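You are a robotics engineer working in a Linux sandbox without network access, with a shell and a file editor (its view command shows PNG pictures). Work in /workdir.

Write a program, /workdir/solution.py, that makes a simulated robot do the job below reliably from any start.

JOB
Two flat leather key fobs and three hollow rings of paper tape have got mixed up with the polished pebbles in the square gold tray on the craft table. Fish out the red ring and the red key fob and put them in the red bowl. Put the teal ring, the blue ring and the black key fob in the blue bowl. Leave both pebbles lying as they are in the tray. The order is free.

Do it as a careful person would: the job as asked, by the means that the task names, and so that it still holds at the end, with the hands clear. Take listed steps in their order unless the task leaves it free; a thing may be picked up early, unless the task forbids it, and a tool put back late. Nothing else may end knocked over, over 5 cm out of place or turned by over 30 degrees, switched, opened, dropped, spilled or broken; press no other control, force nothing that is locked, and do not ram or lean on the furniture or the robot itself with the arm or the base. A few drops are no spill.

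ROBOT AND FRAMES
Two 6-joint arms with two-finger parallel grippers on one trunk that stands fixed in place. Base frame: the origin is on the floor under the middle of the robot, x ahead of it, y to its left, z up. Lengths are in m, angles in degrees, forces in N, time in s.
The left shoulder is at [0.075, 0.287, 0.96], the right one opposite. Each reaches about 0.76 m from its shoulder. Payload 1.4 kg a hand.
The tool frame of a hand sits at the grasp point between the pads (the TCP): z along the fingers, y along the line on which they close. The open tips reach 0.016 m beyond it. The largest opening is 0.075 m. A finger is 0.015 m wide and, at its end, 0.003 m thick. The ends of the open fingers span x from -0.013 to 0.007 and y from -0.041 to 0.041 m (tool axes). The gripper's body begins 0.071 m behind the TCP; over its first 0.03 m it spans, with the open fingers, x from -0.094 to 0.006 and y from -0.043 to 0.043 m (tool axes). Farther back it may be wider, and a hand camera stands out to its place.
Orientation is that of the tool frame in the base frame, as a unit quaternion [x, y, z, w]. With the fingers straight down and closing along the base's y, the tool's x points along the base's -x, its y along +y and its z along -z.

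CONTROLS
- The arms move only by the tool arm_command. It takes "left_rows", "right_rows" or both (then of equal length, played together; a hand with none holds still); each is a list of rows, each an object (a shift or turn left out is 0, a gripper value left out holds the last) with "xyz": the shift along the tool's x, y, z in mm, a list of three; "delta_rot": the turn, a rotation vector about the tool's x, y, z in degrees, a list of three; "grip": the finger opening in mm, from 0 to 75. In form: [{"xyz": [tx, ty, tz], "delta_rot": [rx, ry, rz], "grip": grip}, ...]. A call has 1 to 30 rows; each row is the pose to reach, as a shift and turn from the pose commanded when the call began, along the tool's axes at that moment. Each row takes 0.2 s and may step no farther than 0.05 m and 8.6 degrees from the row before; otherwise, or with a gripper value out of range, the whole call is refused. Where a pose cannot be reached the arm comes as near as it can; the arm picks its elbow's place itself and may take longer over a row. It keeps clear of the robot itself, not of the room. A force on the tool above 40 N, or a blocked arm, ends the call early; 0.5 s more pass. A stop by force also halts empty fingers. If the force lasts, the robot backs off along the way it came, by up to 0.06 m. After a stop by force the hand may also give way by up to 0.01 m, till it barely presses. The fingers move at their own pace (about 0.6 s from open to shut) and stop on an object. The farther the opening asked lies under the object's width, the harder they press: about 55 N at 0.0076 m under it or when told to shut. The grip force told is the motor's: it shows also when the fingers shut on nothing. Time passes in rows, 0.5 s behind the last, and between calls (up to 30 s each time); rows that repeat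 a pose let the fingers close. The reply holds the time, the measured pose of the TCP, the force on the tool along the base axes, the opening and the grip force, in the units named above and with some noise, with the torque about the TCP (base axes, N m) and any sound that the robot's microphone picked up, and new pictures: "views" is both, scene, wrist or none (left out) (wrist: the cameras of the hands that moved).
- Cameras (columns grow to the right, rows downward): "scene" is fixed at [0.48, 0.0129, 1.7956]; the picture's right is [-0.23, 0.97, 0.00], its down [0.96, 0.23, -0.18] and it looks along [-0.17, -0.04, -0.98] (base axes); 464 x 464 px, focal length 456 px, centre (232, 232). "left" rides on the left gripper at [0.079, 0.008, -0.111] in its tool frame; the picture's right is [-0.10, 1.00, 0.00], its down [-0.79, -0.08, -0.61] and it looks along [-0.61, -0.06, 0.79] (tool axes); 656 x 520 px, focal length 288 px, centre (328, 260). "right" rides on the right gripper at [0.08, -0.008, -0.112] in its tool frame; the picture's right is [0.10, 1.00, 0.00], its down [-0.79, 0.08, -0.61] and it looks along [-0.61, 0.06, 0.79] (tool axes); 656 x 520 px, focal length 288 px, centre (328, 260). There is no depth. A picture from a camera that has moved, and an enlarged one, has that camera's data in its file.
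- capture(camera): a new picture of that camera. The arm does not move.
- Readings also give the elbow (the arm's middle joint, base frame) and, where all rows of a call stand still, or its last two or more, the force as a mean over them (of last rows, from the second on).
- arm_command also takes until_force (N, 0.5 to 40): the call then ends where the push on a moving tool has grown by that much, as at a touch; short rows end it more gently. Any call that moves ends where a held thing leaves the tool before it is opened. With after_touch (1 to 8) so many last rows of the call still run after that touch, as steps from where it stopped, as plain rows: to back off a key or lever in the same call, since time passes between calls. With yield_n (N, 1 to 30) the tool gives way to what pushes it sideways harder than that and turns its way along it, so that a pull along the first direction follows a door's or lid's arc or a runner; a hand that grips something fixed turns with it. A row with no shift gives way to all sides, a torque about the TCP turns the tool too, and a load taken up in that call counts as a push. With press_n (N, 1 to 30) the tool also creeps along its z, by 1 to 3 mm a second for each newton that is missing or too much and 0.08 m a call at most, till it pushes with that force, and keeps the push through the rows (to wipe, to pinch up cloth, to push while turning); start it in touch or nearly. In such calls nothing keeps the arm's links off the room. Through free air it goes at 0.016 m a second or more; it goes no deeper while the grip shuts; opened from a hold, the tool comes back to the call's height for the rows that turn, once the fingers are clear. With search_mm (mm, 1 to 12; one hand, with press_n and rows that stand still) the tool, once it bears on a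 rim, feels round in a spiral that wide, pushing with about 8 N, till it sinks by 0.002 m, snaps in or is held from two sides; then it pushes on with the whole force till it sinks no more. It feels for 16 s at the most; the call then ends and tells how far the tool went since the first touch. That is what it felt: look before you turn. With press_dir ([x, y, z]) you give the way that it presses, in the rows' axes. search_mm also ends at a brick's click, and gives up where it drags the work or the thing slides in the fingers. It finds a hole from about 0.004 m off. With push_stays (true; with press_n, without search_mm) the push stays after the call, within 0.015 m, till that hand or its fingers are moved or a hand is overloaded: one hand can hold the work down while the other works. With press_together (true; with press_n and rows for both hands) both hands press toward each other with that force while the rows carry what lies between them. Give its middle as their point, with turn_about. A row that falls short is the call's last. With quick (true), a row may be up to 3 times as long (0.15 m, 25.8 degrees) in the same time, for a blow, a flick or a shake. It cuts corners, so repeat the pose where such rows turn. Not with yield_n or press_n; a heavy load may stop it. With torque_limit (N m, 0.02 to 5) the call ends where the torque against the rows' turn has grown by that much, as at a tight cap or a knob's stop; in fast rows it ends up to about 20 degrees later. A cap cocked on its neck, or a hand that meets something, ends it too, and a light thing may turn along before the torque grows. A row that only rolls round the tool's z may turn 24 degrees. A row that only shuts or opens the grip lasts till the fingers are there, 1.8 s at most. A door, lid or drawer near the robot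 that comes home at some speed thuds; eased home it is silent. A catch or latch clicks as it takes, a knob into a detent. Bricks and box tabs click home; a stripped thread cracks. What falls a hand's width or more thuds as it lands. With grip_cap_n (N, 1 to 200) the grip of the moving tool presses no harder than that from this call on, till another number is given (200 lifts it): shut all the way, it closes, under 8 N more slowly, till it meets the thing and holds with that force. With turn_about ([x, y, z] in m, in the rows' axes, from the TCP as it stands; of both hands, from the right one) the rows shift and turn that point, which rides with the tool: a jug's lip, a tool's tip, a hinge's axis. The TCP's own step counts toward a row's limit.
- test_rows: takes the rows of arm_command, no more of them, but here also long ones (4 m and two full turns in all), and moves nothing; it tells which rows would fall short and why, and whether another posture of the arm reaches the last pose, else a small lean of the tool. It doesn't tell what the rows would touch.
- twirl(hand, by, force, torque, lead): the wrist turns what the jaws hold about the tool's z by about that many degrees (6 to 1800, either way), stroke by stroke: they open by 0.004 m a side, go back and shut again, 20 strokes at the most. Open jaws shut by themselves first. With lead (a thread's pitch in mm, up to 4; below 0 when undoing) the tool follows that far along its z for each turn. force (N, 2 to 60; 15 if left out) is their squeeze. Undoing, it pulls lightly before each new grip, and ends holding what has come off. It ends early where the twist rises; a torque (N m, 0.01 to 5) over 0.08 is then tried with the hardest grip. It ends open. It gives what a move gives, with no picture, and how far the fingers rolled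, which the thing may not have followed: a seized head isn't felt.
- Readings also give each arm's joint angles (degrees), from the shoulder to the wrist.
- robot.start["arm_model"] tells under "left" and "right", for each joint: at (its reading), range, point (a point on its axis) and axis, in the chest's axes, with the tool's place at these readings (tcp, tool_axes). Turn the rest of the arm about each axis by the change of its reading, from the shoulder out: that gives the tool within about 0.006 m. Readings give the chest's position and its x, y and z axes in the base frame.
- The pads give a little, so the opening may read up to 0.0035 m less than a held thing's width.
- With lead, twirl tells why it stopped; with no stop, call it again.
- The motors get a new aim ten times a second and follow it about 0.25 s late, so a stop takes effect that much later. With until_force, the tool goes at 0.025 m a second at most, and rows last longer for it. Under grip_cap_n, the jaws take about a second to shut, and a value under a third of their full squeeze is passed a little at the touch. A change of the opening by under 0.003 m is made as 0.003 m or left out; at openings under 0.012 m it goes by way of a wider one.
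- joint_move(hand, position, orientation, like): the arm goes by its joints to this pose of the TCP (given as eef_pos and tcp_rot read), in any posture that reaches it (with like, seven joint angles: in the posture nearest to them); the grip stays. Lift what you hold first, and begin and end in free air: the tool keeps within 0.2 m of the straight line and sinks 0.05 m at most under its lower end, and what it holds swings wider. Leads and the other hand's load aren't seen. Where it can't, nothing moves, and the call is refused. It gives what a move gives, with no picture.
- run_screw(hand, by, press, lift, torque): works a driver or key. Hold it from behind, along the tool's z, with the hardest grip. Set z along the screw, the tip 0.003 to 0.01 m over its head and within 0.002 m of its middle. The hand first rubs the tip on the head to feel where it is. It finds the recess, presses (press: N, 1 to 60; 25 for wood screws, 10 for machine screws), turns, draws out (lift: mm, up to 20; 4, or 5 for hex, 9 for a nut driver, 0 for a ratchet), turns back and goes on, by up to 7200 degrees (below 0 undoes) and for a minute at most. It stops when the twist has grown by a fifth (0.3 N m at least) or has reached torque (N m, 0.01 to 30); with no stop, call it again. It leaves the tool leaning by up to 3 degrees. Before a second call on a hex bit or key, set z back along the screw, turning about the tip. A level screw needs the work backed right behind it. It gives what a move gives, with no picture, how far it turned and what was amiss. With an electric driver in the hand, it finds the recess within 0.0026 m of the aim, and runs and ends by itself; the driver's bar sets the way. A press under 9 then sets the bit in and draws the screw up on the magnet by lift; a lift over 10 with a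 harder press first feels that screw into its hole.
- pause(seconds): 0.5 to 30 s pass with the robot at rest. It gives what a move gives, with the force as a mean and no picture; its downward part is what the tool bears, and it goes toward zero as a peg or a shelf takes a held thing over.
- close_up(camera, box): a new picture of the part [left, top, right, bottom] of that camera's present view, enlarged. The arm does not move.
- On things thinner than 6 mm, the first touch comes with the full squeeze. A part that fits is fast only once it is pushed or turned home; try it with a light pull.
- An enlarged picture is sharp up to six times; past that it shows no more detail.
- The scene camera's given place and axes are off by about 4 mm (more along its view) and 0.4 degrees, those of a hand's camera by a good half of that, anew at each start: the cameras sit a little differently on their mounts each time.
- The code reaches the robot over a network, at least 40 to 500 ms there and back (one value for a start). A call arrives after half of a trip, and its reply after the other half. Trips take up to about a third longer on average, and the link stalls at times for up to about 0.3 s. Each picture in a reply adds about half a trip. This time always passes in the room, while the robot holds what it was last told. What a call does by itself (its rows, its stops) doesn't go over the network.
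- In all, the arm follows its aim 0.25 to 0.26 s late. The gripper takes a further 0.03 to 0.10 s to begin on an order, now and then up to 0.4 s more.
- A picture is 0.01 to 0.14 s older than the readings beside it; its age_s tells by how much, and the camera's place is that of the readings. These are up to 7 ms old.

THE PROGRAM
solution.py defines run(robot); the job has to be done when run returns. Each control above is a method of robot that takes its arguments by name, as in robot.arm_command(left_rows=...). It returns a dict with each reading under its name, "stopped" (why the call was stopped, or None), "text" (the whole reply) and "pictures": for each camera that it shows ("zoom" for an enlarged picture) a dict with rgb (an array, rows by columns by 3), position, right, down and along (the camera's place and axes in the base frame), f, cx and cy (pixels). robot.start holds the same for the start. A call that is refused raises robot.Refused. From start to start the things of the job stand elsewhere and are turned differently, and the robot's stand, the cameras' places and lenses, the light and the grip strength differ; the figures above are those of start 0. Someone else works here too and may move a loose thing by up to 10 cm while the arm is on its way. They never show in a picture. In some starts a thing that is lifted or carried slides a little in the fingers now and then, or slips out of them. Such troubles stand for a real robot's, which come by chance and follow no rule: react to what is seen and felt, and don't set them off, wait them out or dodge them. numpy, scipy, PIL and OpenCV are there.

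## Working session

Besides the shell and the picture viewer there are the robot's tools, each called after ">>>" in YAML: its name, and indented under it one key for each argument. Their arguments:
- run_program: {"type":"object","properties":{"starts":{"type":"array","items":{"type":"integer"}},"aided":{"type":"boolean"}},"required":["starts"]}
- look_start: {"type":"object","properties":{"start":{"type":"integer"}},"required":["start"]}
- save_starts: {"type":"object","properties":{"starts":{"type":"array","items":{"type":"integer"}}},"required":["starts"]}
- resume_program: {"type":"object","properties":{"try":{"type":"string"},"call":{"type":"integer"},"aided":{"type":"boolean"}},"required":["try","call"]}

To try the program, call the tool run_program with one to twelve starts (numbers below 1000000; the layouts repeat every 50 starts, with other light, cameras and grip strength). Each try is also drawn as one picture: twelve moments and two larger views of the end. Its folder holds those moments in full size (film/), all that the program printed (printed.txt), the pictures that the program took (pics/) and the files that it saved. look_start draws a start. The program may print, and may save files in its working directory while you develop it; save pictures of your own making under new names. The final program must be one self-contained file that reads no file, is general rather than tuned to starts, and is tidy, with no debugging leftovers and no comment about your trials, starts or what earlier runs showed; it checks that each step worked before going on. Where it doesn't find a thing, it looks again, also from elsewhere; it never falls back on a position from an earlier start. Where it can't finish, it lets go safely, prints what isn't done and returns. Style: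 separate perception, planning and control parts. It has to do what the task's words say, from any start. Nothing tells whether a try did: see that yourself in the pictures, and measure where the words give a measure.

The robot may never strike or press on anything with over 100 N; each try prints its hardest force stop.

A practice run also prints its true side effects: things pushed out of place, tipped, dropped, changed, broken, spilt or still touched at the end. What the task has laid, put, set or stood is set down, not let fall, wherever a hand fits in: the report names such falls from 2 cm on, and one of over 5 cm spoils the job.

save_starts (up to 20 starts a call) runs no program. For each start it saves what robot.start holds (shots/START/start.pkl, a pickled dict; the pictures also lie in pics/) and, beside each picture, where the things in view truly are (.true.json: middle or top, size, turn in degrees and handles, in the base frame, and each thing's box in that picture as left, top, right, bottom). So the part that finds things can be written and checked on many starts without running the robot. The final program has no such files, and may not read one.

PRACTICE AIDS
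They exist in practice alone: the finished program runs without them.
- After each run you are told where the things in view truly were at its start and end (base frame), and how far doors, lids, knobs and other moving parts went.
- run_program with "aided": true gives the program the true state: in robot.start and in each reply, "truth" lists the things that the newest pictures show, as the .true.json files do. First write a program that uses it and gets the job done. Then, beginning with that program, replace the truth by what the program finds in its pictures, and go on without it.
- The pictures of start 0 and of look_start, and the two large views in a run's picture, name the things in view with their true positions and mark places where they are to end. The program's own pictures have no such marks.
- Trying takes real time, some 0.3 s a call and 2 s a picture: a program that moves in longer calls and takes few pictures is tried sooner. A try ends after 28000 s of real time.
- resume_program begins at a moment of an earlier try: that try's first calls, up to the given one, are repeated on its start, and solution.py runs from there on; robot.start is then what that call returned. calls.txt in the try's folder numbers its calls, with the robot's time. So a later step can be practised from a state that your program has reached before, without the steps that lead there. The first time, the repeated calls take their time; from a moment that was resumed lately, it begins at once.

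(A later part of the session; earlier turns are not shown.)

```bash
cd /workdir && wc -l src/*.py && cat src/a_head.py src/b_perception.py
```

```text
  229 src/a_head.py
  529 src/b_perception.py
  291 src/c_planning.py
  514 src/d_control.py
   50 src/z_debug.py
 1613 total
"""Sort the tape rings and key fobs out of the gold tray into the red and the blue bowl.

The scene camera surveys the table while the arms are out of its way. Close to a thing, the hand's
camera fits the known outlines to its picture, which tells where the hand truly is. Each thing is
taken, carried low and set down; the next survey checks the result. Lengths are in metres, angles in
radians.
"""
from dataclasses import dataclass, field, replace
from itertools import product

import cv2
import numpy as np
from scipy import ndimage
from scipy.spatial.transform import Rotation

UP = np.array([0.0, 0.0, 1.0])
DEG = np.pi / 180


# ======================================================================================
# Geometry, and the shapes of the things and of the hand
# ======================================================================================

def turn(vector):
    """Rotation matrix (or matrices) of a rotation vector."""
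    return Rotation.from_rotvec(vector).as_matrix()


def turn_between(start, end):
    """Rotation vector, in base axes, that takes one orientation to another."""
    return Rotation.from_matrix(end @ np.swapaxes(start, -1, -2)).as_rotvec()


def angle_between(start, end):
    return np.arccos(np.clip((np.trace(start.T @ end) - 1) / 2, -1, 1))


def unit(vector):
    return vector / np.maximum(np.linalg.norm(vector, axis=-1, keepdims=True), 1e-12)


def heading(angle):
    return np.array([np.cos(angle), np.sin(angle), 0.0])


def apart(a, b):
    """Level distance between two points."""
    return float(np.linalg.norm(a[:2] - b[:2]))


@dataclass(frozen=True, eq=False)
class Pose:
    p: np.ndarray
    R: np.ndarray

    def __matmul__(self, other):
        return Pose(self.place(other.p), self.R @ other.R)

    def place(self, points):
        return np.asarray(points) @ self.R.T + self.p

    def inverse(self):
        return Pose(-self.p @ self.R, self.R.T)

    def shifted(self, shift):
        return Pose(self.p + shift, self.R)

    def nudged(self, step, pivot=None):
        """Shifted by step[:3] and turned by step[3:] about the pivot, all in base axes."""
        pivot = self.p if pivot is None else pivot
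        R = turn(step[3:])
        return Pose(pivot + step[:3] + R @ (self.p - pivot), R @ self.R)

    def step_to(self, other):
        return np.r_[other.p - self.p, turn_between(self.R, other.R)]


def rounded_box(half_x, half_y, radii):
    """Anticlockwise outline of a rectangle with the given corner radii."""
    arcs = []
    for k, (sign, radius) in enumerate(zip(((1, 1), (-1, 1), (-1, -1), (1, -1)), radii)):
        angles = (k + (np.arange(12) + 0.5) / 12) * np.pi / 2
        centre = np.array(sign) * (np.array([half_x, half_y]) - radius)
        arcs.append(centre + radius * np.c_[np.cos(angles), np.sin(angles)])
    return np.vstack(arcs)


def circle(radius):
    return rounded_box(radius, radius, [radius] * 4)


def at_height(outline, *heights):
    return np.vstack([np.c_[outline, np.full(len(outline), z)] for z in heights])


def convex_outline(points):
    """Anticlockwise outline of the points as seen from above."""
    return cv2.convexHull(np.ascontiguousarray(points[:, :2], np.float32))[:, 0].astype(float)


@dataclass(frozen=True, eq=False)
class Shape:
    """A thing's form in its own frame."""
    name: str
    corners: np.ndarray  # their convex hull is its outline; of a bowl or tray, the rim
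    core: np.ndarray     # points at which its colour shows from any side
    symmetry: float      # turn about its z after which it looks nearly the same; 0 for round things
    wall: tuple = ()     # of a hollow thing: its inner and outer half width, its bottom and its top
    flare: float = 0.0   # how much its wall leans outward

    def half_width(self, points):
        """Distance of points from its axis, taken square for a square thing."""
        return np.linalg.norm(points[..., :2], np.inf if self.symmetry else 2, axis=-1)


TABLE_Z = 0.80
WORK_AREA = np.array([0.48, 0.0, TABLE_Z])

FOB_THICKNESS = 0.0035
FOB_OUTLINE = rounded_box(0.030, 0.020, (0.008, 0.016, 0.016, 0.008))
FOB = Shape("key fob", at_height(FOB_OUTLINE, FOB_THICKNESS / 2, -FOB_THICKNESS / 2),
            at_height(np.vstack([0.8 * FOB_OUTLINE, 0.4 * FOB_OUTLINE[::2]]), 0.0), np.pi)

RING_RADIUS, RING_BORE, RING_HEIGHT = 0.0218, 0.0148, 0.016
RING = Shape("ring", at_height(circle(RING_RADIUS), RING_HEIGHT / 2, -RING_HEIGHT / 2),
             at_height(circle((RING_RADIUS + RING_BORE) / 2)[::2], 0.006, -0.006), 0.0,
             (RING_BORE, RING_RADIUS, -RING_HEIGHT / 2, RING_HEIGHT / 2))

BOWL_RADIUS = 0.0599
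BOWL_FLOOR_Z, BOWL_RIM_Z = TABLE_Z + 0.005, TABLE_Z + 0.0405
BOWL = Shape("bowl", at_height(circle(BOWL_RADIUS), 0.0), at_height(circle(0.9 * BOWL_RADIUS), 0.0), 0.0,
             (BOWL_RADIUS - 0.003, BOWL_RADIUS, TABLE_Z - BOWL_RIM_Z, 0.0), 0.25)

TRAY_HALF = 0.135
TRAY_FLOOR_Z, TRAY_RIM_Z = TABLE_Z + 0.004, TABLE_Z + 0.045
TRAY_OUTLINE = rounded_box(TRAY_HALF, TRAY_HALF, [0.003] * 4)
TRAY = Shape("tray", at_height(TRAY_OUTLINE, 0.0), at_height(rounded_box(0.115, 0.115, [0.05] * 4), 0.0), np.pi / 2,
             (TRAY_HALF - 0.004, TRAY_HALF, TABLE_Z - TRAY_RIM_Z, 0.0))

PEBBLE_HEIGHT = 0.019


@dataclass(frozen=True, eq=False)
class Thing:
    shape: Shape
    colour: str
    pose: Pose

    @classmethod
    def lying(cls, shape, colour, point, level):
        """Level, over the point, with its lowest corner at this height."""
        return cls(shape, colour, Pose(np.r_[point[:2], level - shape.corners[:, 2].min()], np.eye(3)))

    @property
    def name(self):
        return f"{self.colour} {self.shape.name}"

    @property
    def corners(self):
        return self.pose.place(self.shape.corners)

    @property
    def bottom(self):
        return self.corners[:, 2].min()

    @property
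    def tilt(self):
        return np.arccos(min(abs(self.pose.R[2, 2]), 1.0))

    def at(self, pose):
        return replace(self, pose=pose)

    def shifted(self, shift):
        return self.at(self.pose.shifted(shift))

    def turned(self, R):
        """In another orientation, resting at the same height."""
        thing = self.at(Pose(self.pose.p, R))
        return thing.shifted((self.bottom - thing.bottom) * UP)

    def levelled(self):
        return self.at(Pose(self.pose.p, turn(np.arctan2(self.pose.R[1, 0], self.pose.R[0, 0]) * UP)))

    def hides(self, points, eye):
        """Which of the points its wall hides from the eye, or nearly so."""
        inner, outer, bottom, top = self.shape.wall
        own = self.pose.inverse()
        points, rays = own.place(points)[..., None, :], (own.place(eye) - own.place(points))[..., None, :]
        shares = np.clip((np.linspace(bottom, top, 5) - points[..., 2]) / (rays[..., 2] + 1e-9), 0, 1)
        widths = self.shape.half_width(points + shares[..., None] * rays)
        return (np.ptp(shares, axis=-1) > 0) & (widths.min(-1) < outer + 0.002) & (widths.max(-1) > inner - 0.002)


def in_sight(thing, points, eye, screens):
    """Which of these points of the thing are not hidden from the eye by any other of the screens."""
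    hidden = np.zeros(np.broadcast(points, eye).shape[:-1], bool)
    for screen in screens:
        if screen.name != thing.name:
            hidden |= screen.hides(points, eye)
    return ~hidden


def room_in(vessel, points):
    """Distance of points from the inner wall of a bowl or the tray; negative in the wall and beyond it."""
    local = vessel.pose.inverse().place(points)
    above = local[..., 2]
    inward = vessel.shape.wall[0] + vessel.shape.flare * np.minimum(above, 0) - vessel.shape.half_width(local)
    return np.where(above > 0, np.hypot(np.maximum(inward, 0), above), inward)


# A finger in tool axes, level by level from its end: z, least x, greatest x, thickness.
FINGER_LEVELS = np.array([
    (0.016, -0.005, 0.007, 0.003), (0.006, -0.014, 0.007, 0.0045), (-0.004, -0.023, 0.007, 0.0062),
    (-0.014, -0.032, 0.007, 0.009), (-0.024, -0.042, 0.008, 0.012), (-0.035, -0.055, 0.008, 0.017),
    (-0.045, -0.075, 0.010, 0.024), (-0.056, -0.094, 0.010, 0.031)])
FINGER_POINTS = np.array([(x, y, z) for z, back, front, thickness in FINGER_LEVELS
                          for x in np.linspace(back, front, 4) for y in (0.0, thickness)])
# The end of a finger as the hand's camera sees it; y counts from the pad.
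FINGER_SILHOUETTE = np.array([(5.7, 6.2, -4.6), (5.9, 2.45, 15.3), (4.95, 0.1, 15.4), (-4.8, 0.0, 15.0),
                              (-18.7, 0.0, 0.1)]) / 1000
TIP_CORNER = np.array([0.0065, 0.0, 0.016])
CAMERA_CENTRE = np.array([0.085, 0.0, -0.118])
CAMERA_RADIUS = 0.026
FULL_GAP = 0.075


def finger_points(gap, side):
    """Points on the finger at +y (side 1) or -y (side -1), in tool axes, eight for each level."""
    return (FINGER_POINTS + (0, gap / 2, 0)) * (1, side, 1)


# ======================================================================================
# Perception
# ======================================================================================

# How freely a fit may move something: standard deviations of shift (x, y, z) and turn (x, y, z).
FIXED = np.zeros(6)
SURVEYED = np.array([0.0007, 0.0007, 0.0005, 0, 0, 1 * DEG])
RESTING = np.array([0.002, 0.002, 0.002, 2 * DEG, 2 * DEG, 5 * DEG])
SLIDING = np.array([0.01, 0.01, 0.006, 0, 0, 15 * DEG])
ROCKING = np.array([0.01, 0.01, 0.008, 3 * DEG, 3 * DEG, 15 * DEG])
TUMBLED = np.array([0.006, 0.006, 0.008, 12 * DEG, 12 * DEG, 15 * DEG])
IN_THE_FINGERS = np.array([0.003, 0.0006, 0.003, 1 * DEG, 10 * DEG, 1 * DEG])

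SEEN = 0.6        # quality from which a thing counts as found
WELL_SEEN = 0.85  # quality beyond which no better fit is sought
OUTLINE_POINTS = 64


@dataclass(frozen=True, eq=False)
class View:
    """A picture with its camera."""
    rgb: np.ndarray
    pose: Pose
    focal: float
    centre: np.ndarray
    clear: np.ndarray    # 1 where the picture is of use, 0 where it shows the hand or the like
    screens: tuple = ()  # the things whose walls may hide others

    @classmethod
    def of(cls, picture):
        axes = Rotation.from_matrix(np.column_stack([picture[k] for k in ("right", "down", "along")]))
        rgb = np.asarray(picture["rgb"], np.float32)
        return cls(rgb, Pose(np.array(picture["position"], float), axes.as_matrix()), picture["f"],
                   np.array([picture["cx"], picture["cy"]]) - 0.5, np.ones(rgb.shape[:2], np.float32))

    def at(self, pose):
        return replace(self, pose=pose)

    def behind(self, screens):
        return replace(self, screens=tuple(screens))

    def shows(self, thing, points):
        return in_sight(thing, points, self.pose.p, self.screens)

    def project(self, points):
        local = self.pose.inverse().place(points)
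        return self.centre + self.focal * local[..., :2] / np.maximum(local[..., 2:], 0.01)

    def on_plane(self, pixels, z):
        """Where the rays through these pixels meet the level plane at height z."""
        flat = (np.asarray(pixels, float) - self.centre) / self.focal
        rays = np.concatenate([flat, np.ones_like(flat[..., :1])], -1) @ self.pose.R.T
        return self.pose.p + rays * (z - self.pose.p[2]) / np.minimum(rays[..., 2:], -0.05)

    def scale(self, point):
        """Pixels per metre at that point."""
        return self.focal / max(self.pose.inverse().place(point)[2], 0.05)

    def covered_by(self, points, grow=0):
        """Mask of the convex hull of these points, grown by so many pixels."""
        mask = np.zeros(self.clear.shape, np.uint8)
        pixels = np.round(np.clip(self.project(points), -9000, 9000)).astype(np.int32)
        return grown(cv2.fillConvexPoly(mask, cv2.convexHull(pixels), 1), grow)

    def without(self, *bodies, grow=5):
        clear = self.clear.copy()
        for points in bodies:
            clear[self.covered_by(points, grow)] = 0
        return replace(self, clear=clear)

    def rest_on(self, thing, level):
        """The thing moved along the line of sight till its lowest corner is at this height."""
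        z = thing.pose.p[2] + level - thing.bottom
        return thing.at(Pose(self.on_plane(self.project(thing.pose.p), z), thing.pose.R))


def grown(mask, pixels):
    width = 2 * int(round(pixels)) + 1
    return cv2.dilate(mask.astype(np.uint8), cv2.getStructuringElement(cv2.MORPH_ELLIPSE, (width, width))) > 0


def sample(image, pixels):
    """Values of the image at rows of pixel positions; 0 outside it."""
    pixels = pixels.astype(np.float32)
    return cv2.remap(image, pixels[..., 0], pixels[..., 1], cv2.INTER_LINEAR)


# ---- colours and edges

def colour_mask(view, colour):
    r, g, b = cv2.GaussianBlur(view.rgb, (0, 0), 0.7).transpose(2, 0, 1) + 1
    if colour == "red":
        return (r > 1.9 * g) & (r > 1.9 * b)
    if colour == "blue":
        return (b > 1.2 * g) & (b > 1.3 * r)
    if colour == "teal":
        return (g > 1.3 * r) & (b > 1.15 * r) & (b < 1.2 * g)
    if colour == "black":
        most, least = np.maximum(np.maximum(r, g), b), np.minimum(np.minimum(r, g), b)
        return (most < 0.55 * np.quantile(r, 0.75)) & (most < 1.5 * least + 8)
    wood = (r > g) & (g > 1.15 * b)  # gold is yellower and brighter than the table
    return (g / r > np.median((g / r)[wood]) + 0.05) & (g > np.median(g[wood])) & (g > 0.95 * b)


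def contrast_image(view, shape):
    """A first channel that counts where it rises from a thing to its background, and others that count either way."""
    r, g, b = view.rgb.transpose(2, 0, 1)
    if shape is TRAY:
        return np.dstack([b + r - 2 * g, 0 * r])
    if shape is BOWL:  # the table and its mirror image in the glaze are yellower than the rim
        return np.dstack([2 * (g - b), 0 * r])
    return np.dstack([np.minimum(r, g), 0.6 * view.rgb])


def feature_image(view, thing):
    """Three channels: where the thing's colour is, and the direction of edges as cosine and sine of twice their angle."""
    smooth = cv2.GaussianBlur(contrast_image(view, thing.shape), (0, 0), 1.2)
    dx, dy = (cv2.Sobel(smooth, -1, *order) / 8 for order in ((1, 0), (0, 1)))
    xx, yy, xy = (dx * dx).sum(2), (dy * dy).sum(2), (dx * dy).sum(2)
    strength = xx + yy + 3.5 ** 2
    image = np.dstack([colour_mask(view, thing.colour), (xx - yy) / strength, 2 * xy / strength])
    return cv2.GaussianBlur((image * view.clear[..., None]).astype(np.float32), (0, 0), 1.0)


def find_edges(view, image, pixels, normals, reach):
    """A steep, near edge of a contrast image along each normal. Gives (offset in pixels, edge found, spot is clear)."""
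    steps = np.arange(-reach - 2, reach + 2.1, 0.5)
    spots = pixels[:, None] + steps[None, :, None] * normals[:, None]
    clear = sample(view.clear, spots)
    slopes = ndimage.gaussian_filter1d(sample(image, spots), 1.5, axis=1, order=1)
    slope = np.maximum(slopes[..., 0], 0) + np.linalg.norm(slopes[..., 1:], axis=2)
< truncated lines 370-489 >
...    (1, edge, edge_shown, nx * nx - ny * ny), (2, edge, edge_shown, 2 * nx * ny)):
        columns, rows = np.round(spots + half).astype(int).T
        np.add.at(template, (rows, columns, channel), weights * shown / max(shown.sum(), len(spots) / 2))
    left, top, width, height = cv2.boundingRect(region.astype(np.uint8))
    padded = cv2.copyMakeBorder(features, half, half, half, half, cv2.BORDER_CONSTANT)
    score = cv2.matchTemplate(padded[top:top + height + 2 * half, left:left + width + 2 * half], template, cv2.TM_CCORR)
    score[~region[top:top + height, left:left + width]] = -1
    row, column = np.unravel_index(score.argmax(), score.shape)
    return float(score[row, column]), thing.at(Pose(view.on_plane((left + column, top + row), thing.pose.p[2]), thing.pose.R))


def level_orientations(shape):
    return [turn(yaw * UP) for yaw in np.arange(0, max(shape.symmetry, 0.01), 15 * DEG)]


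def tilted_orientations(shape):
    tilts, directions = ((0, 20, 40, 60, 80, 90), 12) if shape is RING else ((0, 25, 45, 65), 6)
    return [turn(tilt * DEG * heading(2 * np.pi * k / directions)) @ spin
            for tilt in tilts for k in range(directions if tilt else 1) for spin in level_orientations(shape)]


def refine(view, thing, features, freedom):
    """Fit a roughly placed thing to the picture, a fob either way round. Gives (quality up to 1, thing)."""
    reach = max(4, round((0.012 if thing.shape is BOWL else 0.004) * view.scale(thing.pose.p)))
    reaches = (reach, reach, max(4, reach // 2), 4, 3, 3)
    flips = (0, np.pi) if thing.shape is FOB else (0,)
    fits = [fit_outlines(view, [thing.turned(thing.pose.R @ turn(flip * UP))], [freedom], reaches=reaches) for flip in flips]
    fit = max(fits, key=lambda option: option.support[0])
    inside = fit.things[0].pose.place(thing.shape.core)
    core, shown = view.project(inside)[None], view.shows(thing, inside)
    coloured = sample(features, core)[0, :, 0] @ shown / max(sample(view.clear, core)[0] @ shown, 0.2 * len(inside))
    return min(fit.support[0], 1.3 * coloured), fit.things[0]


def find(view, guess, radius, orientations=None, freedom=SLIDING):
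    """Search within a radius of the guess for a thing that rests about as high, level unless told otherwise.

    Gives (quality, thing).
    """
    orientations = orientations or level_orientations(guess.shape)
    features = feature_image(view, guess)
    matches = [best_match(view, guess.turned(R), features, guess.pose.p, radius) for R in orientations]
    matches.sort(key=lambda match: -match[0])
    fits = [refine(view, best_match(view, thing, features, thing.pose.p, 0.012)[1], features, freedom)
            for _, thing in matches[:2 if len(matches) < 20 else 8]]
    return max(fits, key=lambda fit: fit[0])


def find_anyhow(view, guess, radius):
    """Like find, for a thing that may lie tilted."""
    level = find(view, guess, radius, freedom=ROCKING)
    if level[0] > WELL_SEEN:
        return level
    tilted = find(view, guess, radius, tilted_orientations(guess.shape), TUMBLED)
    return tilted if tilted[0] > level[0] + 0.05 else level


def recognise(view, item, radius, earlier_view):
    """Find a known item from a camera whose place may be off by the radius. Gives (quality, the item as seen).

    It is taken to lie in another way than was thought only where the earlier view of it allows that too.
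    """
    _, rough = best_match(view, item, feature_image(view, item), item.pose.p, radius)
    view = view.behind(screen.shifted(rough.pose.p - item.pose.p) for screen in view.screens)
    best = (-1.0, item)
    for height in (0.0, -0.009, 0.009, 0.018):
        sighting = find(view, view.rest_on(rough, rough.bottom + height), 0.012, [item.pose.R],
                        TUMBLED if item.tilt > 1 * DEG else ROCKING)
        best = max(best, sighting, key=lambda option: option[0])
        if best[0] > WELL_SEEN:
            return best
    quality, tumbled = find(view, item, radius, tilted_orientations(item.shape), TUMBLED)
    quality = min(quality, find(earlier_view, item, 0.012, [tumbled.pose.R], ROCKING)[0])
    return (quality, tumbled) if quality > best[0] + 0.05 else best


def find_pebbles(view, tray, known):
    """Outlines of whatever lies in the tray that is neither golden nor one of the known things."""
    r, g, b = cv2.GaussianBlur(view.rgb, (0, 0), 1.0).transpose(2, 0, 1)
    scale = view.scale(tray.pose.p)
    floor = view.covered_by(tray.pose.place(at_height(0.88 * TRAY_OUTLINE, TRAY_FLOOR_Z - TRAY_RIM_Z))) & (view.clear > 0)
    if not floor.any():
        return []
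    mask = floor & (g < 0.8 * np.quantile(g[floor], 0.6)) & (b > 0.62 * r)
    for thing in known:
        mask &= ~view.covered_by(thing.corners, 0.002 * scale)
    labels, count = ndimage.label(grown(mask, 0.003 * scale))
    pebbles = []
    for label in range(1, count + 1):
        rows, columns = np.nonzero(mask & (labels == label))
        if len(rows) > 1e-4 * scale ** 2:
            pebbles.append(convex_outline(view.on_plane(np.c_[columns, rows], TRAY_FLOOR_Z + PEBBLE_HEIGHT / 2)))
    return pebbles


# ---- the hand's camera

def calibrate_mount(view, gap):
    """Pose of a hand's camera in the tool frame, from the fingertips in its picture. Gives (quality, pose)."""
    points, tangents = [], []
    for side in (1, -1):
        line = (FINGER_SILHOUETTE + (0, gap / 2, 0)) * (1, side, 1)
        for start, end, count in zip(line, line[1:], (8, 3, 5, 8)):
            points += [start + (end - start) * k / (count + 1) for k in range(1, count + 1)]
            tangents += [side * unit(start - end)] * count
    points, tangents = np.array(points), np.array(tangents)
    image, spread, state, shifted = contrast_image(view, None), 0.004, np.zeros(3), view
    for reach in (14, 10, 6, 3, 3):
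        pixels = shifted.project(points)
        along = shifted.project(points + 1e-4 * tangents) - pixels
        normals = unit(np.c_[along[:, 1], -along[:, 0]])
        offset, found, _ = find_edges(shifted, image, pixels, normals, reach)
        jacobian = -spread * normal_gradient(shifted, points, normals)
        state += robust_step(jacobian[found], offset[found], state, max(0.5, reach / 4))
        shifted = view.at(view.pose.shifted(spread * state))
    return np.mean(found & (np.abs(offset) < 0.8)), shifted.pose


def locate_camera(view, expected, seen, landmarks, freedom, camera_freedom):
    """Move a hand's camera so that a thing seen in its picture is where it is expected, and the landmarks too."""
    view = view.at(view.pose.shifted(expected.pose.p - seen.pose.p))
    fits = []
    for guess in np.vstack([np.zeros(3), np.eye(3), -np.eye(3)]):
        fits.append(fit_outlines(view, [expected, *landmarks], [freedom] + [SURVEYED] * len(landmarks), camera_freedom,
                                 expected.pose.p, (16, 12, 8, 5, 4, 3, 3), aligned=1, first_guess=np.r_[0, 0, 0, guess]))
        if all(support > WELL_SEEN or sight < 0.5 for support, sight in zip(fits[-1].support, fits[-1].sight)):
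            break
    return max(fits, key=lambda fit: 2 * fit.support[0] + sum(fit.support[1:]))


# ---- the scene camera

@dataclass
class Scene:
    tray: Thing = None
    bowls: dict = field(default_factory=dict)    # by colour
    items: dict = field(default_factory=dict)    # by name
    views: dict = field(default_factory=dict)    # by name, the picture in which each item was found
    pebbles: list = field(default_factory=list)  # outlines

    @property
    def vessels(self):
        return [*self.bowls.values(), self.tray]

    def vessel_at(self, point):
        return next((vessel for vessel in self.vessels if room_in(vessel, np.r_[point[:2], vessel.pose.p[2]]) > 0), None)

    def bowl_at(self, point):
        vessel = self.vessel_at(point)
        return None if vessel is self.tray else vessel

    def floor_at(self, point):
        vessel = self.vessel_at(point)
        return TABLE_Z if vessel is None else TRAY_FLOOR_Z if vessel is self.tray else BOWL_FLOOR_Z

    @property
    def screens(self):
        return [thing for thing in (*self.vessels, *self.items.values()) if thing.shape.wall]

    def others(self, item):
        return [thing for thing in self.items.values() if thing.name != item.name]

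    def landmarks(self, item):
        """Things near the item whose places are known well."""
        level = [thing for thing in self.others(item) if thing.tilt < 1 * DEG and not self.bowl_at(thing.pose.p)]
        return [thing for thing in [*level, *self.bowls.values()] if apart(thing.pose.p, item.pose.p) < 0.15]

    def shift_bowl(self, bowl, shift):
        """Take note that a bowl has been moved with what lies in it."""
        for thing in list(self.items.values()):
            if self.bowl_at(thing.pose.p) is bowl:
                self.items[thing.name] = thing.shifted(shift)
        self.bowls[bowl.colour] = bowl.shifted(shift)


class Surveyor:
    """Finds the tray, the bowls and the things with the scene camera."""

    def __init__(self, robot):
        self.robot = robot
        self.at_start = self.overview = View.of(robot.start["pictures"]["scene"])
        self.close_ups = []

    def capture(self):
        self.overview = View.of(self.robot.capture(camera="scene")["pictures"]["scene"])
        self.close_ups = []

    def close_up(self, point, half_width=0.085):
        """An enlarged picture of the surroundings of the point; one taken since the last capture serves again."""
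        for width, middle, view in self.close_ups:
            if width == half_width and apart(middle, point) < 0.02:
                return view
        size = np.array(self.overview.clear.shape[::-1])
        half = min(half_width * self.overview.scale(point), size.min() / 2)
        middle = np.clip(self.overview.project(point), half, size - half)
        box = [int(edge) for edge in np.r_[middle - half, middle + half]]
        view = View.of(self.robot.close_up(camera="scene", box=box)["pictures"]["zoom"])
        self.close_ups.append((half_width, point, view))
        return view

    def find_vessel(self, shape, colour):
        """A bowl or the tray, or None."""
        rim, half_width = (BOWL_RIM_Z, 0.085) if shape is BOWL else (TRAY_RIM_Z, 0.19)
        quality, vessel = find(self.overview, Thing.lying(shape, colour, WORK_AREA, rim), 0.6)
        if quality < SEEN / 2:
            return None
        vessel = self.overview.rest_on(vessel, rim)
        view = self.close_up(vessel.pose.p, half_width)
        quality, vessel = find(view, vessel, 0.02, [vessel.pose.R])
        debug(f"  {vessel.name} {quality:.2f} {view.rest_on(vessel, rim).pose.p.round(4)}")
        return view.rest_on(vessel, rim) if quality > SEEN else None

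    def patches(self, scene, colour, masked):
        """Where the overview shows the colour in the tray, or on the table where it was not at the start."""
        view = self.overview.without(*masked, grow=1)
        area = view.covered_by(np.r_[scene.tray.pose.p[:2], TABLE_Z] + at_height(rounded_box(0.2, 0.55, [0] * 4), 0.0))
        fresh = area & ~grown(colour_mask(self.at_start, colour), 2) | view.covered_by(scene.tray.corners)
        mask = colour_mask(view, colour) & fresh & (view.clear > 0)
        labels, count = ndimage.label(grown(mask, 2))
        spots = sorted((np.argwhere(mask & (labels == label + 1))[:, ::-1] for label in range(count)), key=len)[::-1]
        return [view.on_plane(pixels.mean(0), TABLE_Z + 0.015) for pixels in spots[:4] if len(pixels) > 20]

    def places(self, scene, colour, tilted):
        """Where to seek a thing of this colour: (view, middle, radius, the bowl that it would lie in)."""
        alike = [item.corners for item in scene.items.values() if item.colour == colour]
        masked = alike + [np.vstack([bowl.corners, bowl.pose.place(at_height(circle(0.049), TABLE_Z - BOWL_RIM_Z))])
                          for bowl in scene.bowls.values()]
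        if not tilted:
            yield self.close_up(scene.tray.pose.p, 0.19).without(*masked, grow=2), scene.tray.pose.p, 0.17, None
        for bowl in scene.bowls.values():
            yield self.close_up(bowl.pose.p).without(*alike, grow=2), bowl.pose.p, 0.04, bowl
        for point in self.patches(scene, colour, masked):
            yield self.close_up(point).without(*masked, grow=2).behind([scene.tray]), point, 0.03, None

    def sightings(self, scene, shape, colour, may_tilt):
        """What looks most like the ring or fob in each place, level first: (quality, thing, view)."""
        for tilted in (False, True)[:1 + may_tilt]:
            for view, middle, radius, bowl in self.places(scene, colour, tilted):
                guess = Thing.lying(shape, colour, middle, scene.floor_at(middle))
                quality, item = (find(view, guess, radius, tilted_orientations(shape), TUMBLED) if tilted
                                 else find(view, guess, radius))
                item = view.rest_on(item, scene.floor_at(view.rest_on(item, guess.bottom).pose.p))
                if bowl is None or room_in(bowl, item.corners).min() > -0.005:
                    yield quality - 0.05 * tilted, item, view

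    def find_item(self, scene, shape, colour, may_tilt):
        """The first good sighting or else the best one; its quality is 0 if there is none."""
        best = (0.0, None, None)
        for sighting in self.sightings(scene, shape, colour, may_tilt):
            best = max(best, sighting, key=lambda option: option[0])
            if best[0] > WELL_SEEN:
                break
        return best

    def survey(self, wanted, covered, before):
        """The scene with the wanted things (shape, colour) that are in sight.

        The things named in `covered` may lie under others, and are sought briefly. A vessel that cannot be
        seen now is taken to stand as in the scene before.
        """
        self.capture()
        scene = Scene(self.find_vessel(TRAY, "gold") or before.tray)
        if scene.tray is None:
            return scene
        for colour in ("red", "blue"):
            bowl = self.find_vessel(BOWL, colour) or before.bowls.get(colour)
            if bowl:
                scene.bowls[colour] = bowl
        for shape, colour in sorted(wanted, key=lambda kind: kind[0] is FOB):
            name = f"{colour} {shape.name}"
            quality, item, view = self.find_item(scene, shape, colour, may_tilt=name not in covered)
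            debug(f"  {name} {quality:.2f}", "" if item is None else f"{item.pose.p.round(4)} tilt {item.tilt / DEG:.0f}")
            if quality > WELL_SEEN or quality > SEEN and (name not in covered or scene.bowl_at(item.pose.p)):
                scene.items[name], scene.views[name] = item, view
        scene.pebbles = find_pebbles(self.close_up(scene.tray.pose.p, 0.19), scene.tray, scene.items.values())
        debug("  pebbles", [p.mean(0).round(3) for p in scene.pebbles])
        return scene
```

```bash
cd /workdir && cat src/c_planning.py
```

```text
# ======================================================================================
# Planning
# ======================================================================================

CARRY_Z = TRAY_RIM_Z + 0.012  # lowest point of the hand and its load on the way
LOOK_Z = TRAY_RIM_Z + 0.025   # fingertips for the first look at a thing
HOVER = 0.024                 # height over its goal from which the hand takes its last look
SPARE_GAP = 0.018             # how much wider than a thing the fingers come down
RELEASE_GAP = 0.010           # how much wider than a thing they open to let it go
GRIP_DEPTH = 0.0065           # how far the fingertips reach below the middle of a thing
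WALL_GRIP = 0.011             # opening at which flat pads hold a ring's round wall
RING_SEAT = 0.0245            # two rings lie this far to each side of a bowl's middle


class Kinematics:
    """Joint model of one arm, for many poses at a time."""

    def __init__(self, start, side):
        model = start["arm_model"][side]
        chest = Pose(np.array(start["chest position"]), np.array(start["chest axes"]).T)
        joints = [k for k, axis in enumerate(model["axis"]) if any(axis)]
        self.home = np.radians(model["at"])[joints]
        self.limits = np.radians(model["range"])[joints]
        self.points = chest.place(np.array(model["point"])[joints])
        self.axes = unit(np.array(model["axis"])[joints] @ chest.R.T)
        self.tool = chest @ Pose(np.array(model["tcp"]), Rotation.from_matrix(np.array(model["tool_axes"]).T).as_matrix())
        self.shoulder = self.points[0]

    def azimuth(self, point):
        """Direction in which the point lies from the arm's first joint."""
        offset = point - self.shoulder
        return np.arctan2(offset[..., 1], offset[..., 0])

    def forward(self, angles):
        """Tool positions, orientations and Jacobians for rows of joint angles."""
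        R, shift = np.tile(np.eye(3), (len(angles), 1, 1)), np.zeros((len(angles), 3))
        axes, points = [], []
        for axis, point, change in zip(self.axes, self.points, (angles - self.home).T):
            axes.append(R @ axis)
            points.append(R @ point + shift)
            R = R @ turn(np.outer(change, axis))
            shift = points[-1] - R @ point
        position, axes, points = R @ self.tool.p + shift, np.stack(axes, 2), np.stack(points, 2)
        linear = np.cross(axes, position[:, :, None] - points, axis=1)
        return position, R @ self.tool.R, np.concatenate([linear, axes], 1)

    def inverse(self, poses):
        """Elbow-up joint angles for the poses, and how far each stays from the joints' ends (< 0: out of reach)."""
        position, R = np.array([pose.p for pose in poses]), np.array([pose.R for pose in poses])
        angles = np.tile(np.radians([0.0, 45, 70, 60, 90, 0]), (len(poses), 1))
        angles[:, 0] = self.azimuth(position) * self.axes[0, 2]
        roll = self.forward(angles)[1].transpose(0, 2, 1) @ R
        angles[:, 5] = (np.arctan2(roll[:, 1, 0] - roll[:, 0, 1], roll[:, 0, 0] + roll[:, 1, 1])
                        * np.sign(self.axes[5] @ self.tool.R[:, 2]))
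        weights = np.array([1, 1, 1, 0.2, 0.2, 0.2])
        for _ in range(20):
            reached, reached_R, jacobian = self.forward(angles)
            miss = np.c_[position - reached, turn_between(reached_R, R)] * weights
            jacobian = jacobian * weights[:, None]
            across = jacobian.transpose(0, 2, 1)
            change = np.linalg.solve(across @ jacobian + 1e-4 * np.eye(6), across @ miss[:, :, None])
            angles += np.clip(change[:, :, 0], -0.4, 0.4)
            angles[:, 2] = np.maximum(angles[:, 2], 20 * DEG)
        room = np.minimum(angles - self.limits[:, 0], self.limits[:, 1] - angles).min(1)
        room = np.minimum(room, (angles[:, 2] - 24 * DEG) / 3)
        return angles, np.where(np.linalg.norm(miss, axis=1) < 1e-3, room, -1.0)

    def swing(self, start, end, heights):
        """Poses from start to end along a straight line in joint space.

        `heights` gives a pose's lowest point; that changes evenly on the way.
        """
        (first, last), _ = self.inverse([start, end])
        shares = np.linspace(0, 1, 41)[1:-1]
        positions, orientations, _ = self.forward(first + shares[:, None] * (last - first))
        wanted = heights(start) + shares * (heights(end) - heights(start))
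        poses = [Pose(p, R) for p, R in zip(positions, orientations)]
        return [pose.shifted((z - heights(pose)) * UP) for pose, z in zip(poses, wanted)] + [end]


def tool_axes(closing, lean):
    """Fingers down and closing along a level line, their tips swung forward about that line by the lean."""
    return np.column_stack([np.cross(closing, -UP), closing, -UP]) @ turn([0, -lean, 0])


def lean_of(tool):
    return np.arctan2(-tool.R[2, 0], -tool.R[2, 2])


def lowest(tool, gap, load=None):
    """Height of the lowest point of the fingers and of their load (a thing in the tool frame)."""
    points = [finger_points(gap, side)[:16] for side in (1, -1)] + ([load.corners] if load else [])
    return tool.place(np.vstack(points))[:, 2].min()


def raised(tool, gap, height, load=None):
    """The tool pose moved up or down so that the lowest point of fingers and load is at this height."""
    return tool.shifted((height - lowest(tool, gap, load)) * UP)


class Obstacles:
    """What the hand has to avoid while it takes or sets down an item, perhaps inside a vessel.

    All that lies beyond that vessel's wall counts as solid, so the fingers never close on the wall.
    """

    def __init__(self, scene, item, vessel):
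        self.vessel = vessel
        self.bodies = [(outline, TRAY_FLOOR_Z + PEBBLE_HEIGHT) for outline in scene.pebbles]
        self.bodies += [(convex_outline(thing.corners[::3]), thing.corners[:, 2].max())
                        for thing in [*scene.vessels, *scene.others(item)] if thing is not vessel]

    def distance(self, points):
        """Distance of each point from the nearest obstacle; negative inside."""
        nearest = room_in(self.vessel, points) if self.vessel else np.full(len(points), np.inf)
        for outline, top in self.bodies:
            sides = np.roll(outline, -1, 0) - outline
            normals = unit(np.c_[sides[:, 1], -sides[:, 0]])
            beside = (points[:, :2] @ normals.T - (outline * normals).sum(1)).max(1)
            above = points[:, 2] - top
            nearest = np.minimum(nearest, np.where((beside > 0) & (above > 0), np.hypot(beside, above),
                                                   np.maximum(beside, above)))
        return nearest

    def clearance(self, tools, gaps):
        """Least room round the fingers and the camera, for each tool pose with its finger opening."""
        points = np.array([tool.place(np.vstack([finger_points(gap, 1), finger_points(gap, -1), CAMERA_CENTRE]))
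                           for tool, gap in zip(tools, gaps)])
        room = self.distance(points.reshape(-1, 3)).reshape(len(tools), -1)
        return np.minimum(room[:, :-1].min(1), np.minimum(room[:, -1], points[:, -1, 2] - TRAY_RIM_Z + 0.015) - CAMERA_RADIUS)


def crowding(room):
    """Cost of having so little room."""
    return np.where(room > -0.002, (np.maximum(0.0, 0.010 - room) / 0.003) ** 2, np.inf)


def strain(arm, low, high):
    """Cost of each pair of poses for the arm's joints; infinite where one is out of reach."""
    angles, room = arm.kinematics.inverse([arm.as_read(pose) for pose in low + high])
    room = np.minimum(room[:len(low)], room[len(low):])
    cost = (np.maximum(0, 6 * DEG - room) / (3 * DEG)) ** 2 + (angles[:len(low), 5] / (90 * DEG)) ** 2
    return np.where(room > 1 * DEG, cost, np.inf)


@dataclass
class Grasp:
    tool: Pose
    width: float    # of the thing between the pads
    gap: float      # opening with which the fingers come down
    on_floor: bool  # the fingertips have to bear on the floor to get hold of it
    cost: float


@dataclass
class Pinch:
    """A way for the pads to meet a thing."""
    line: np.ndarray  # level, along which they close
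    tips: np.ndarray  # the point midway between the fingertips
    width: float
    cost: float
    in_bore: bool = False


def pinch_across(item, line, askew, cost=0.0, shift=0.0):
    """The whole item between the pads, which meet it askew by so much, and so far from its middle."""
    width = np.ptp(item.corners @ line)
    tips = item.pose.p + shift * np.cross(line, UP) - (width / 2 * np.tan(askew) + GRIP_DEPTH) * UP
    return Pinch(line, tips, width, cost + (askew / (10 * DEG)) ** 2 + abs(shift) / 0.004)


def fob_pinches(fob):
    """By its long sides, or else by its ends."""
    for axis, cost in ((fob.pose.R[:, 1], 0.0), (fob.pose.R[:, 0], 3.0)):
        askew = np.arcsin(min(abs(axis[2]), 1))
        for sign, shift in product((1, -1), (0.0, 0.008, -0.008)):
            if askew < 46 * DEG:
                yield pinch_across(fob, sign * unit(axis * (1, 1, 0)), askew, cost, shift)


def ring_pinches(ring):
    """From outside; where there is no room for that, by its wall if it lies and by its faces if it stands."""
    axis = ring.pose.R[:, 2]
    for line in map(heading, np.arange(0, 360, 10) * DEG):
        askew = np.arcsin(min(abs(line @ axis), 1))
        if askew < 25 * DEG:
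            yield pinch_across(ring, line, askew)
        if ring.tilt < 20 * DEG:
            for side in (1, -1):
                outward = side * unit(line - (line @ axis) * axis)
                tips = ring.pose.p + (RING_RADIUS - WALL_GRIP / 2) * outward - 0.001 * UP
                yield Pinch(line, tips, WALL_GRIP, 5 + (ring.tilt / (10 * DEG)) ** 2, in_bore=True)
    if ring.tilt > 55 * DEG:
        for line in np.outer((1, -1), unit(axis * (1, 1, 0))):
            yield Pinch(line, ring.pose.p + 0.004 * UP, np.ptp(ring.corners @ line), 3 + 9 * abs(axis[2]))


def grasp_options(item, floor):
    pinches, best_lean = (ring_pinches, 15 * DEG) if item.shape is RING else (fob_pinches, 5 * DEG)
    for pinch, lean in product(pinches(item), np.arange(-6, 46, 3) * DEG):
        lead = 0.0098 - 0.0135 * lean if pinch.in_bore else 0.005  # of the tips' corner; in a bore it centres the finger
        corner = np.r_[pinch.tips[:2], max(pinch.tips[2], floor)] - lead * np.cross(pinch.line, UP)
        R = tool_axes(pinch.line, lean)
        tool = raised(Pose(corner - R @ TIP_CORNER, R), pinch.width, corner[2])
        for spare, cost in ((SPARE_GAP, 0.0), (0.55 * SPARE_GAP, 2.0)):
            yield Grasp(tool, pinch.width, min(pinch.width + spare, FULL_GAP), pinch.tips[2] < floor - 0.002,
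                        pinch.cost + cost + abs(lean - best_lean) / (10 * DEG))


def plan_grasp(arm, scene, item, extra_cost):
    """Grasps that are in reach and free, the cheapest of each lean, best first."""
    options = list(grasp_options(item, scene.floor_at(item.pose.p)))
    obstacles = Obstacles(scene, item, scene.vessel_at(item.pose.p))
    rooms = obstacles.clearance([option.tool for option in options], [option.gap for option in options])
    options = [replace(option, cost=option.cost + cost + extra_cost(option))
               for option, cost in zip(options, crowding(rooms)) if np.isfinite(cost)]
    if not options:
        return []
    tools = [option.tool for option in options]
    eyes = np.array([[tool.place(CAMERA_CENTRE) + HOVER * UP] for tool in tools])
    hidden = 1 - in_sight(item, item.corners[::6], eyes, scene.screens).mean(1)
    costs = (strain(arm, tools, [raised(option.tool, option.gap, LOOK_Z) for option in options])
             + (hidden / 0.3) ** 2 + [option.cost for option in options])
    by_lean = {}
    for k in np.argsort(costs):
        if np.isfinite(costs[k]):
            by_lean.setdefault(round(lean_of(tools[k]) / DEG), replace(options[k], cost=costs[k]))
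    return list(by_lean.values())


def bowl_seats(arm, scene, item, bowl, rings_to_come):
    """Places (point, cost) for an item in a bowl, leaving room for the rings that are there or are to come."""
    contents = [thing for thing in scene.others(item) if scene.bowl_at(thing.pose.p) is bowl]
    rings = [thing for thing in contents if thing.shape is RING]
    middle = bowl.pose.p
    if item.shape is FOB or not (rings or rings_to_come):
        points = [middle]
    elif rings:
        points = [middle - RING_SEAT * unit((rings[0].pose.p - middle) * (1, 1, 0))]
    else:
        points = [middle + RING_SEAT * heading(arm.kinematics.azimuth(middle) + yaw) for yaw in (0, 1, -1)]
    seats = []
    for k, point in enumerate(points):
        under = [ring.corners[:, 2].max() for ring in rings if apart(point, ring.pose.p) < 2 * RING_RADIUS - 0.005]
        floor = max(under, default=BOWL_FLOOR_Z + (FOB_THICKNESS if item.shape is RING else 0))
        seats.append((np.r_[point[:2], floor], float(k > 0)))
    return seats


def tray_seats(scene, item, towards):
    """The free places (point, cost) on the tray's floor that are nearest to a point."""
    grid = np.arange(-0.09, 0.091, 0.015)
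    points = scene.tray.pose.place([(x, y, TRAY_FLOOR_Z - TRAY_RIM_Z) for x in grid for y in grid])
    room = Obstacles(scene, item, scene.tray).distance(points) - np.linalg.norm(item.shape.corners[:, :2], axis=1).max()
    costs = crowding(room - 0.005) + np.linalg.norm((points - towards)[:, :2], axis=1) / 0.03
    return [(points[k], costs[k] - costs.min()) for k in np.argsort(costs)[:3] if np.isfinite(costs[k])]


@dataclass
class Release:
    R: np.ndarray     # of the tool
    seat: np.ndarray  # the point under the load's middle on which it is to rest
    cost: float

    def tool(self, gap, load):
        return raised(Pose(self.seat - self.R @ load.pose.p, self.R), gap, self.seat[2], load)


def plan_release(arm, scene, load, gap, seats, vessel):
    """The best way to set a load down, as level as may be, on one of the seats; None if there is none."""
    level = np.arctan(load.pose.R[0, 2] / (load.pose.R[2, 2] or 1e-9))
    leans = np.unique(np.clip(np.r_[level + np.array([0, 6, -6, 12, -12]) * DEG, 0, 20 * DEG, 40 * DEG], -15 * DEG, 45 * DEG))
    tilts = [load.turned(tool_axes(heading(0), lean) @ load.pose.R).tilt for lean in leans]
    options = [Release(tool_axes(heading(yaw), lean), seat, seat_cost + 2 * np.log1p((tilt / (6 * DEG)) ** 2))
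               for seat, seat_cost in seats for lean, tilt in zip(leans, tilts) for yaw in np.arange(0, 360, 10) * DEG]
    if not options:
        return None
    tools = [option.tool(gap, load) for option in options]
    room = Obstacles(scene, load, vessel).clearance(tools, [gap] * len(tools))
    costs = (crowding(room + 0.002) + strain(arm, tools, [raised(tool, gap, CARRY_Z, load) for tool in tools])
             + [option.cost for option in options])
    return replace(options[costs.argmin()], cost=costs.min()) if np.isfinite(costs.min()) else None


def plan_look(arm, point):
    """A tool pose from which the hand's camera overlooks the surroundings of the point, or None."""
    across = heading(arm.kinematics.azimuth(point) + np.pi / 2)
    tools = [Pose(np.r_[point[:2], LOOK_Z + 0.06], tool_axes(across, lean)) for lean in np.arange(15, 61, 5) * DEG]
    return next((tool for tool, room in zip(tools, arm.kinematics.inverse(tools)[1]) if room > 3 * DEG), None)
```

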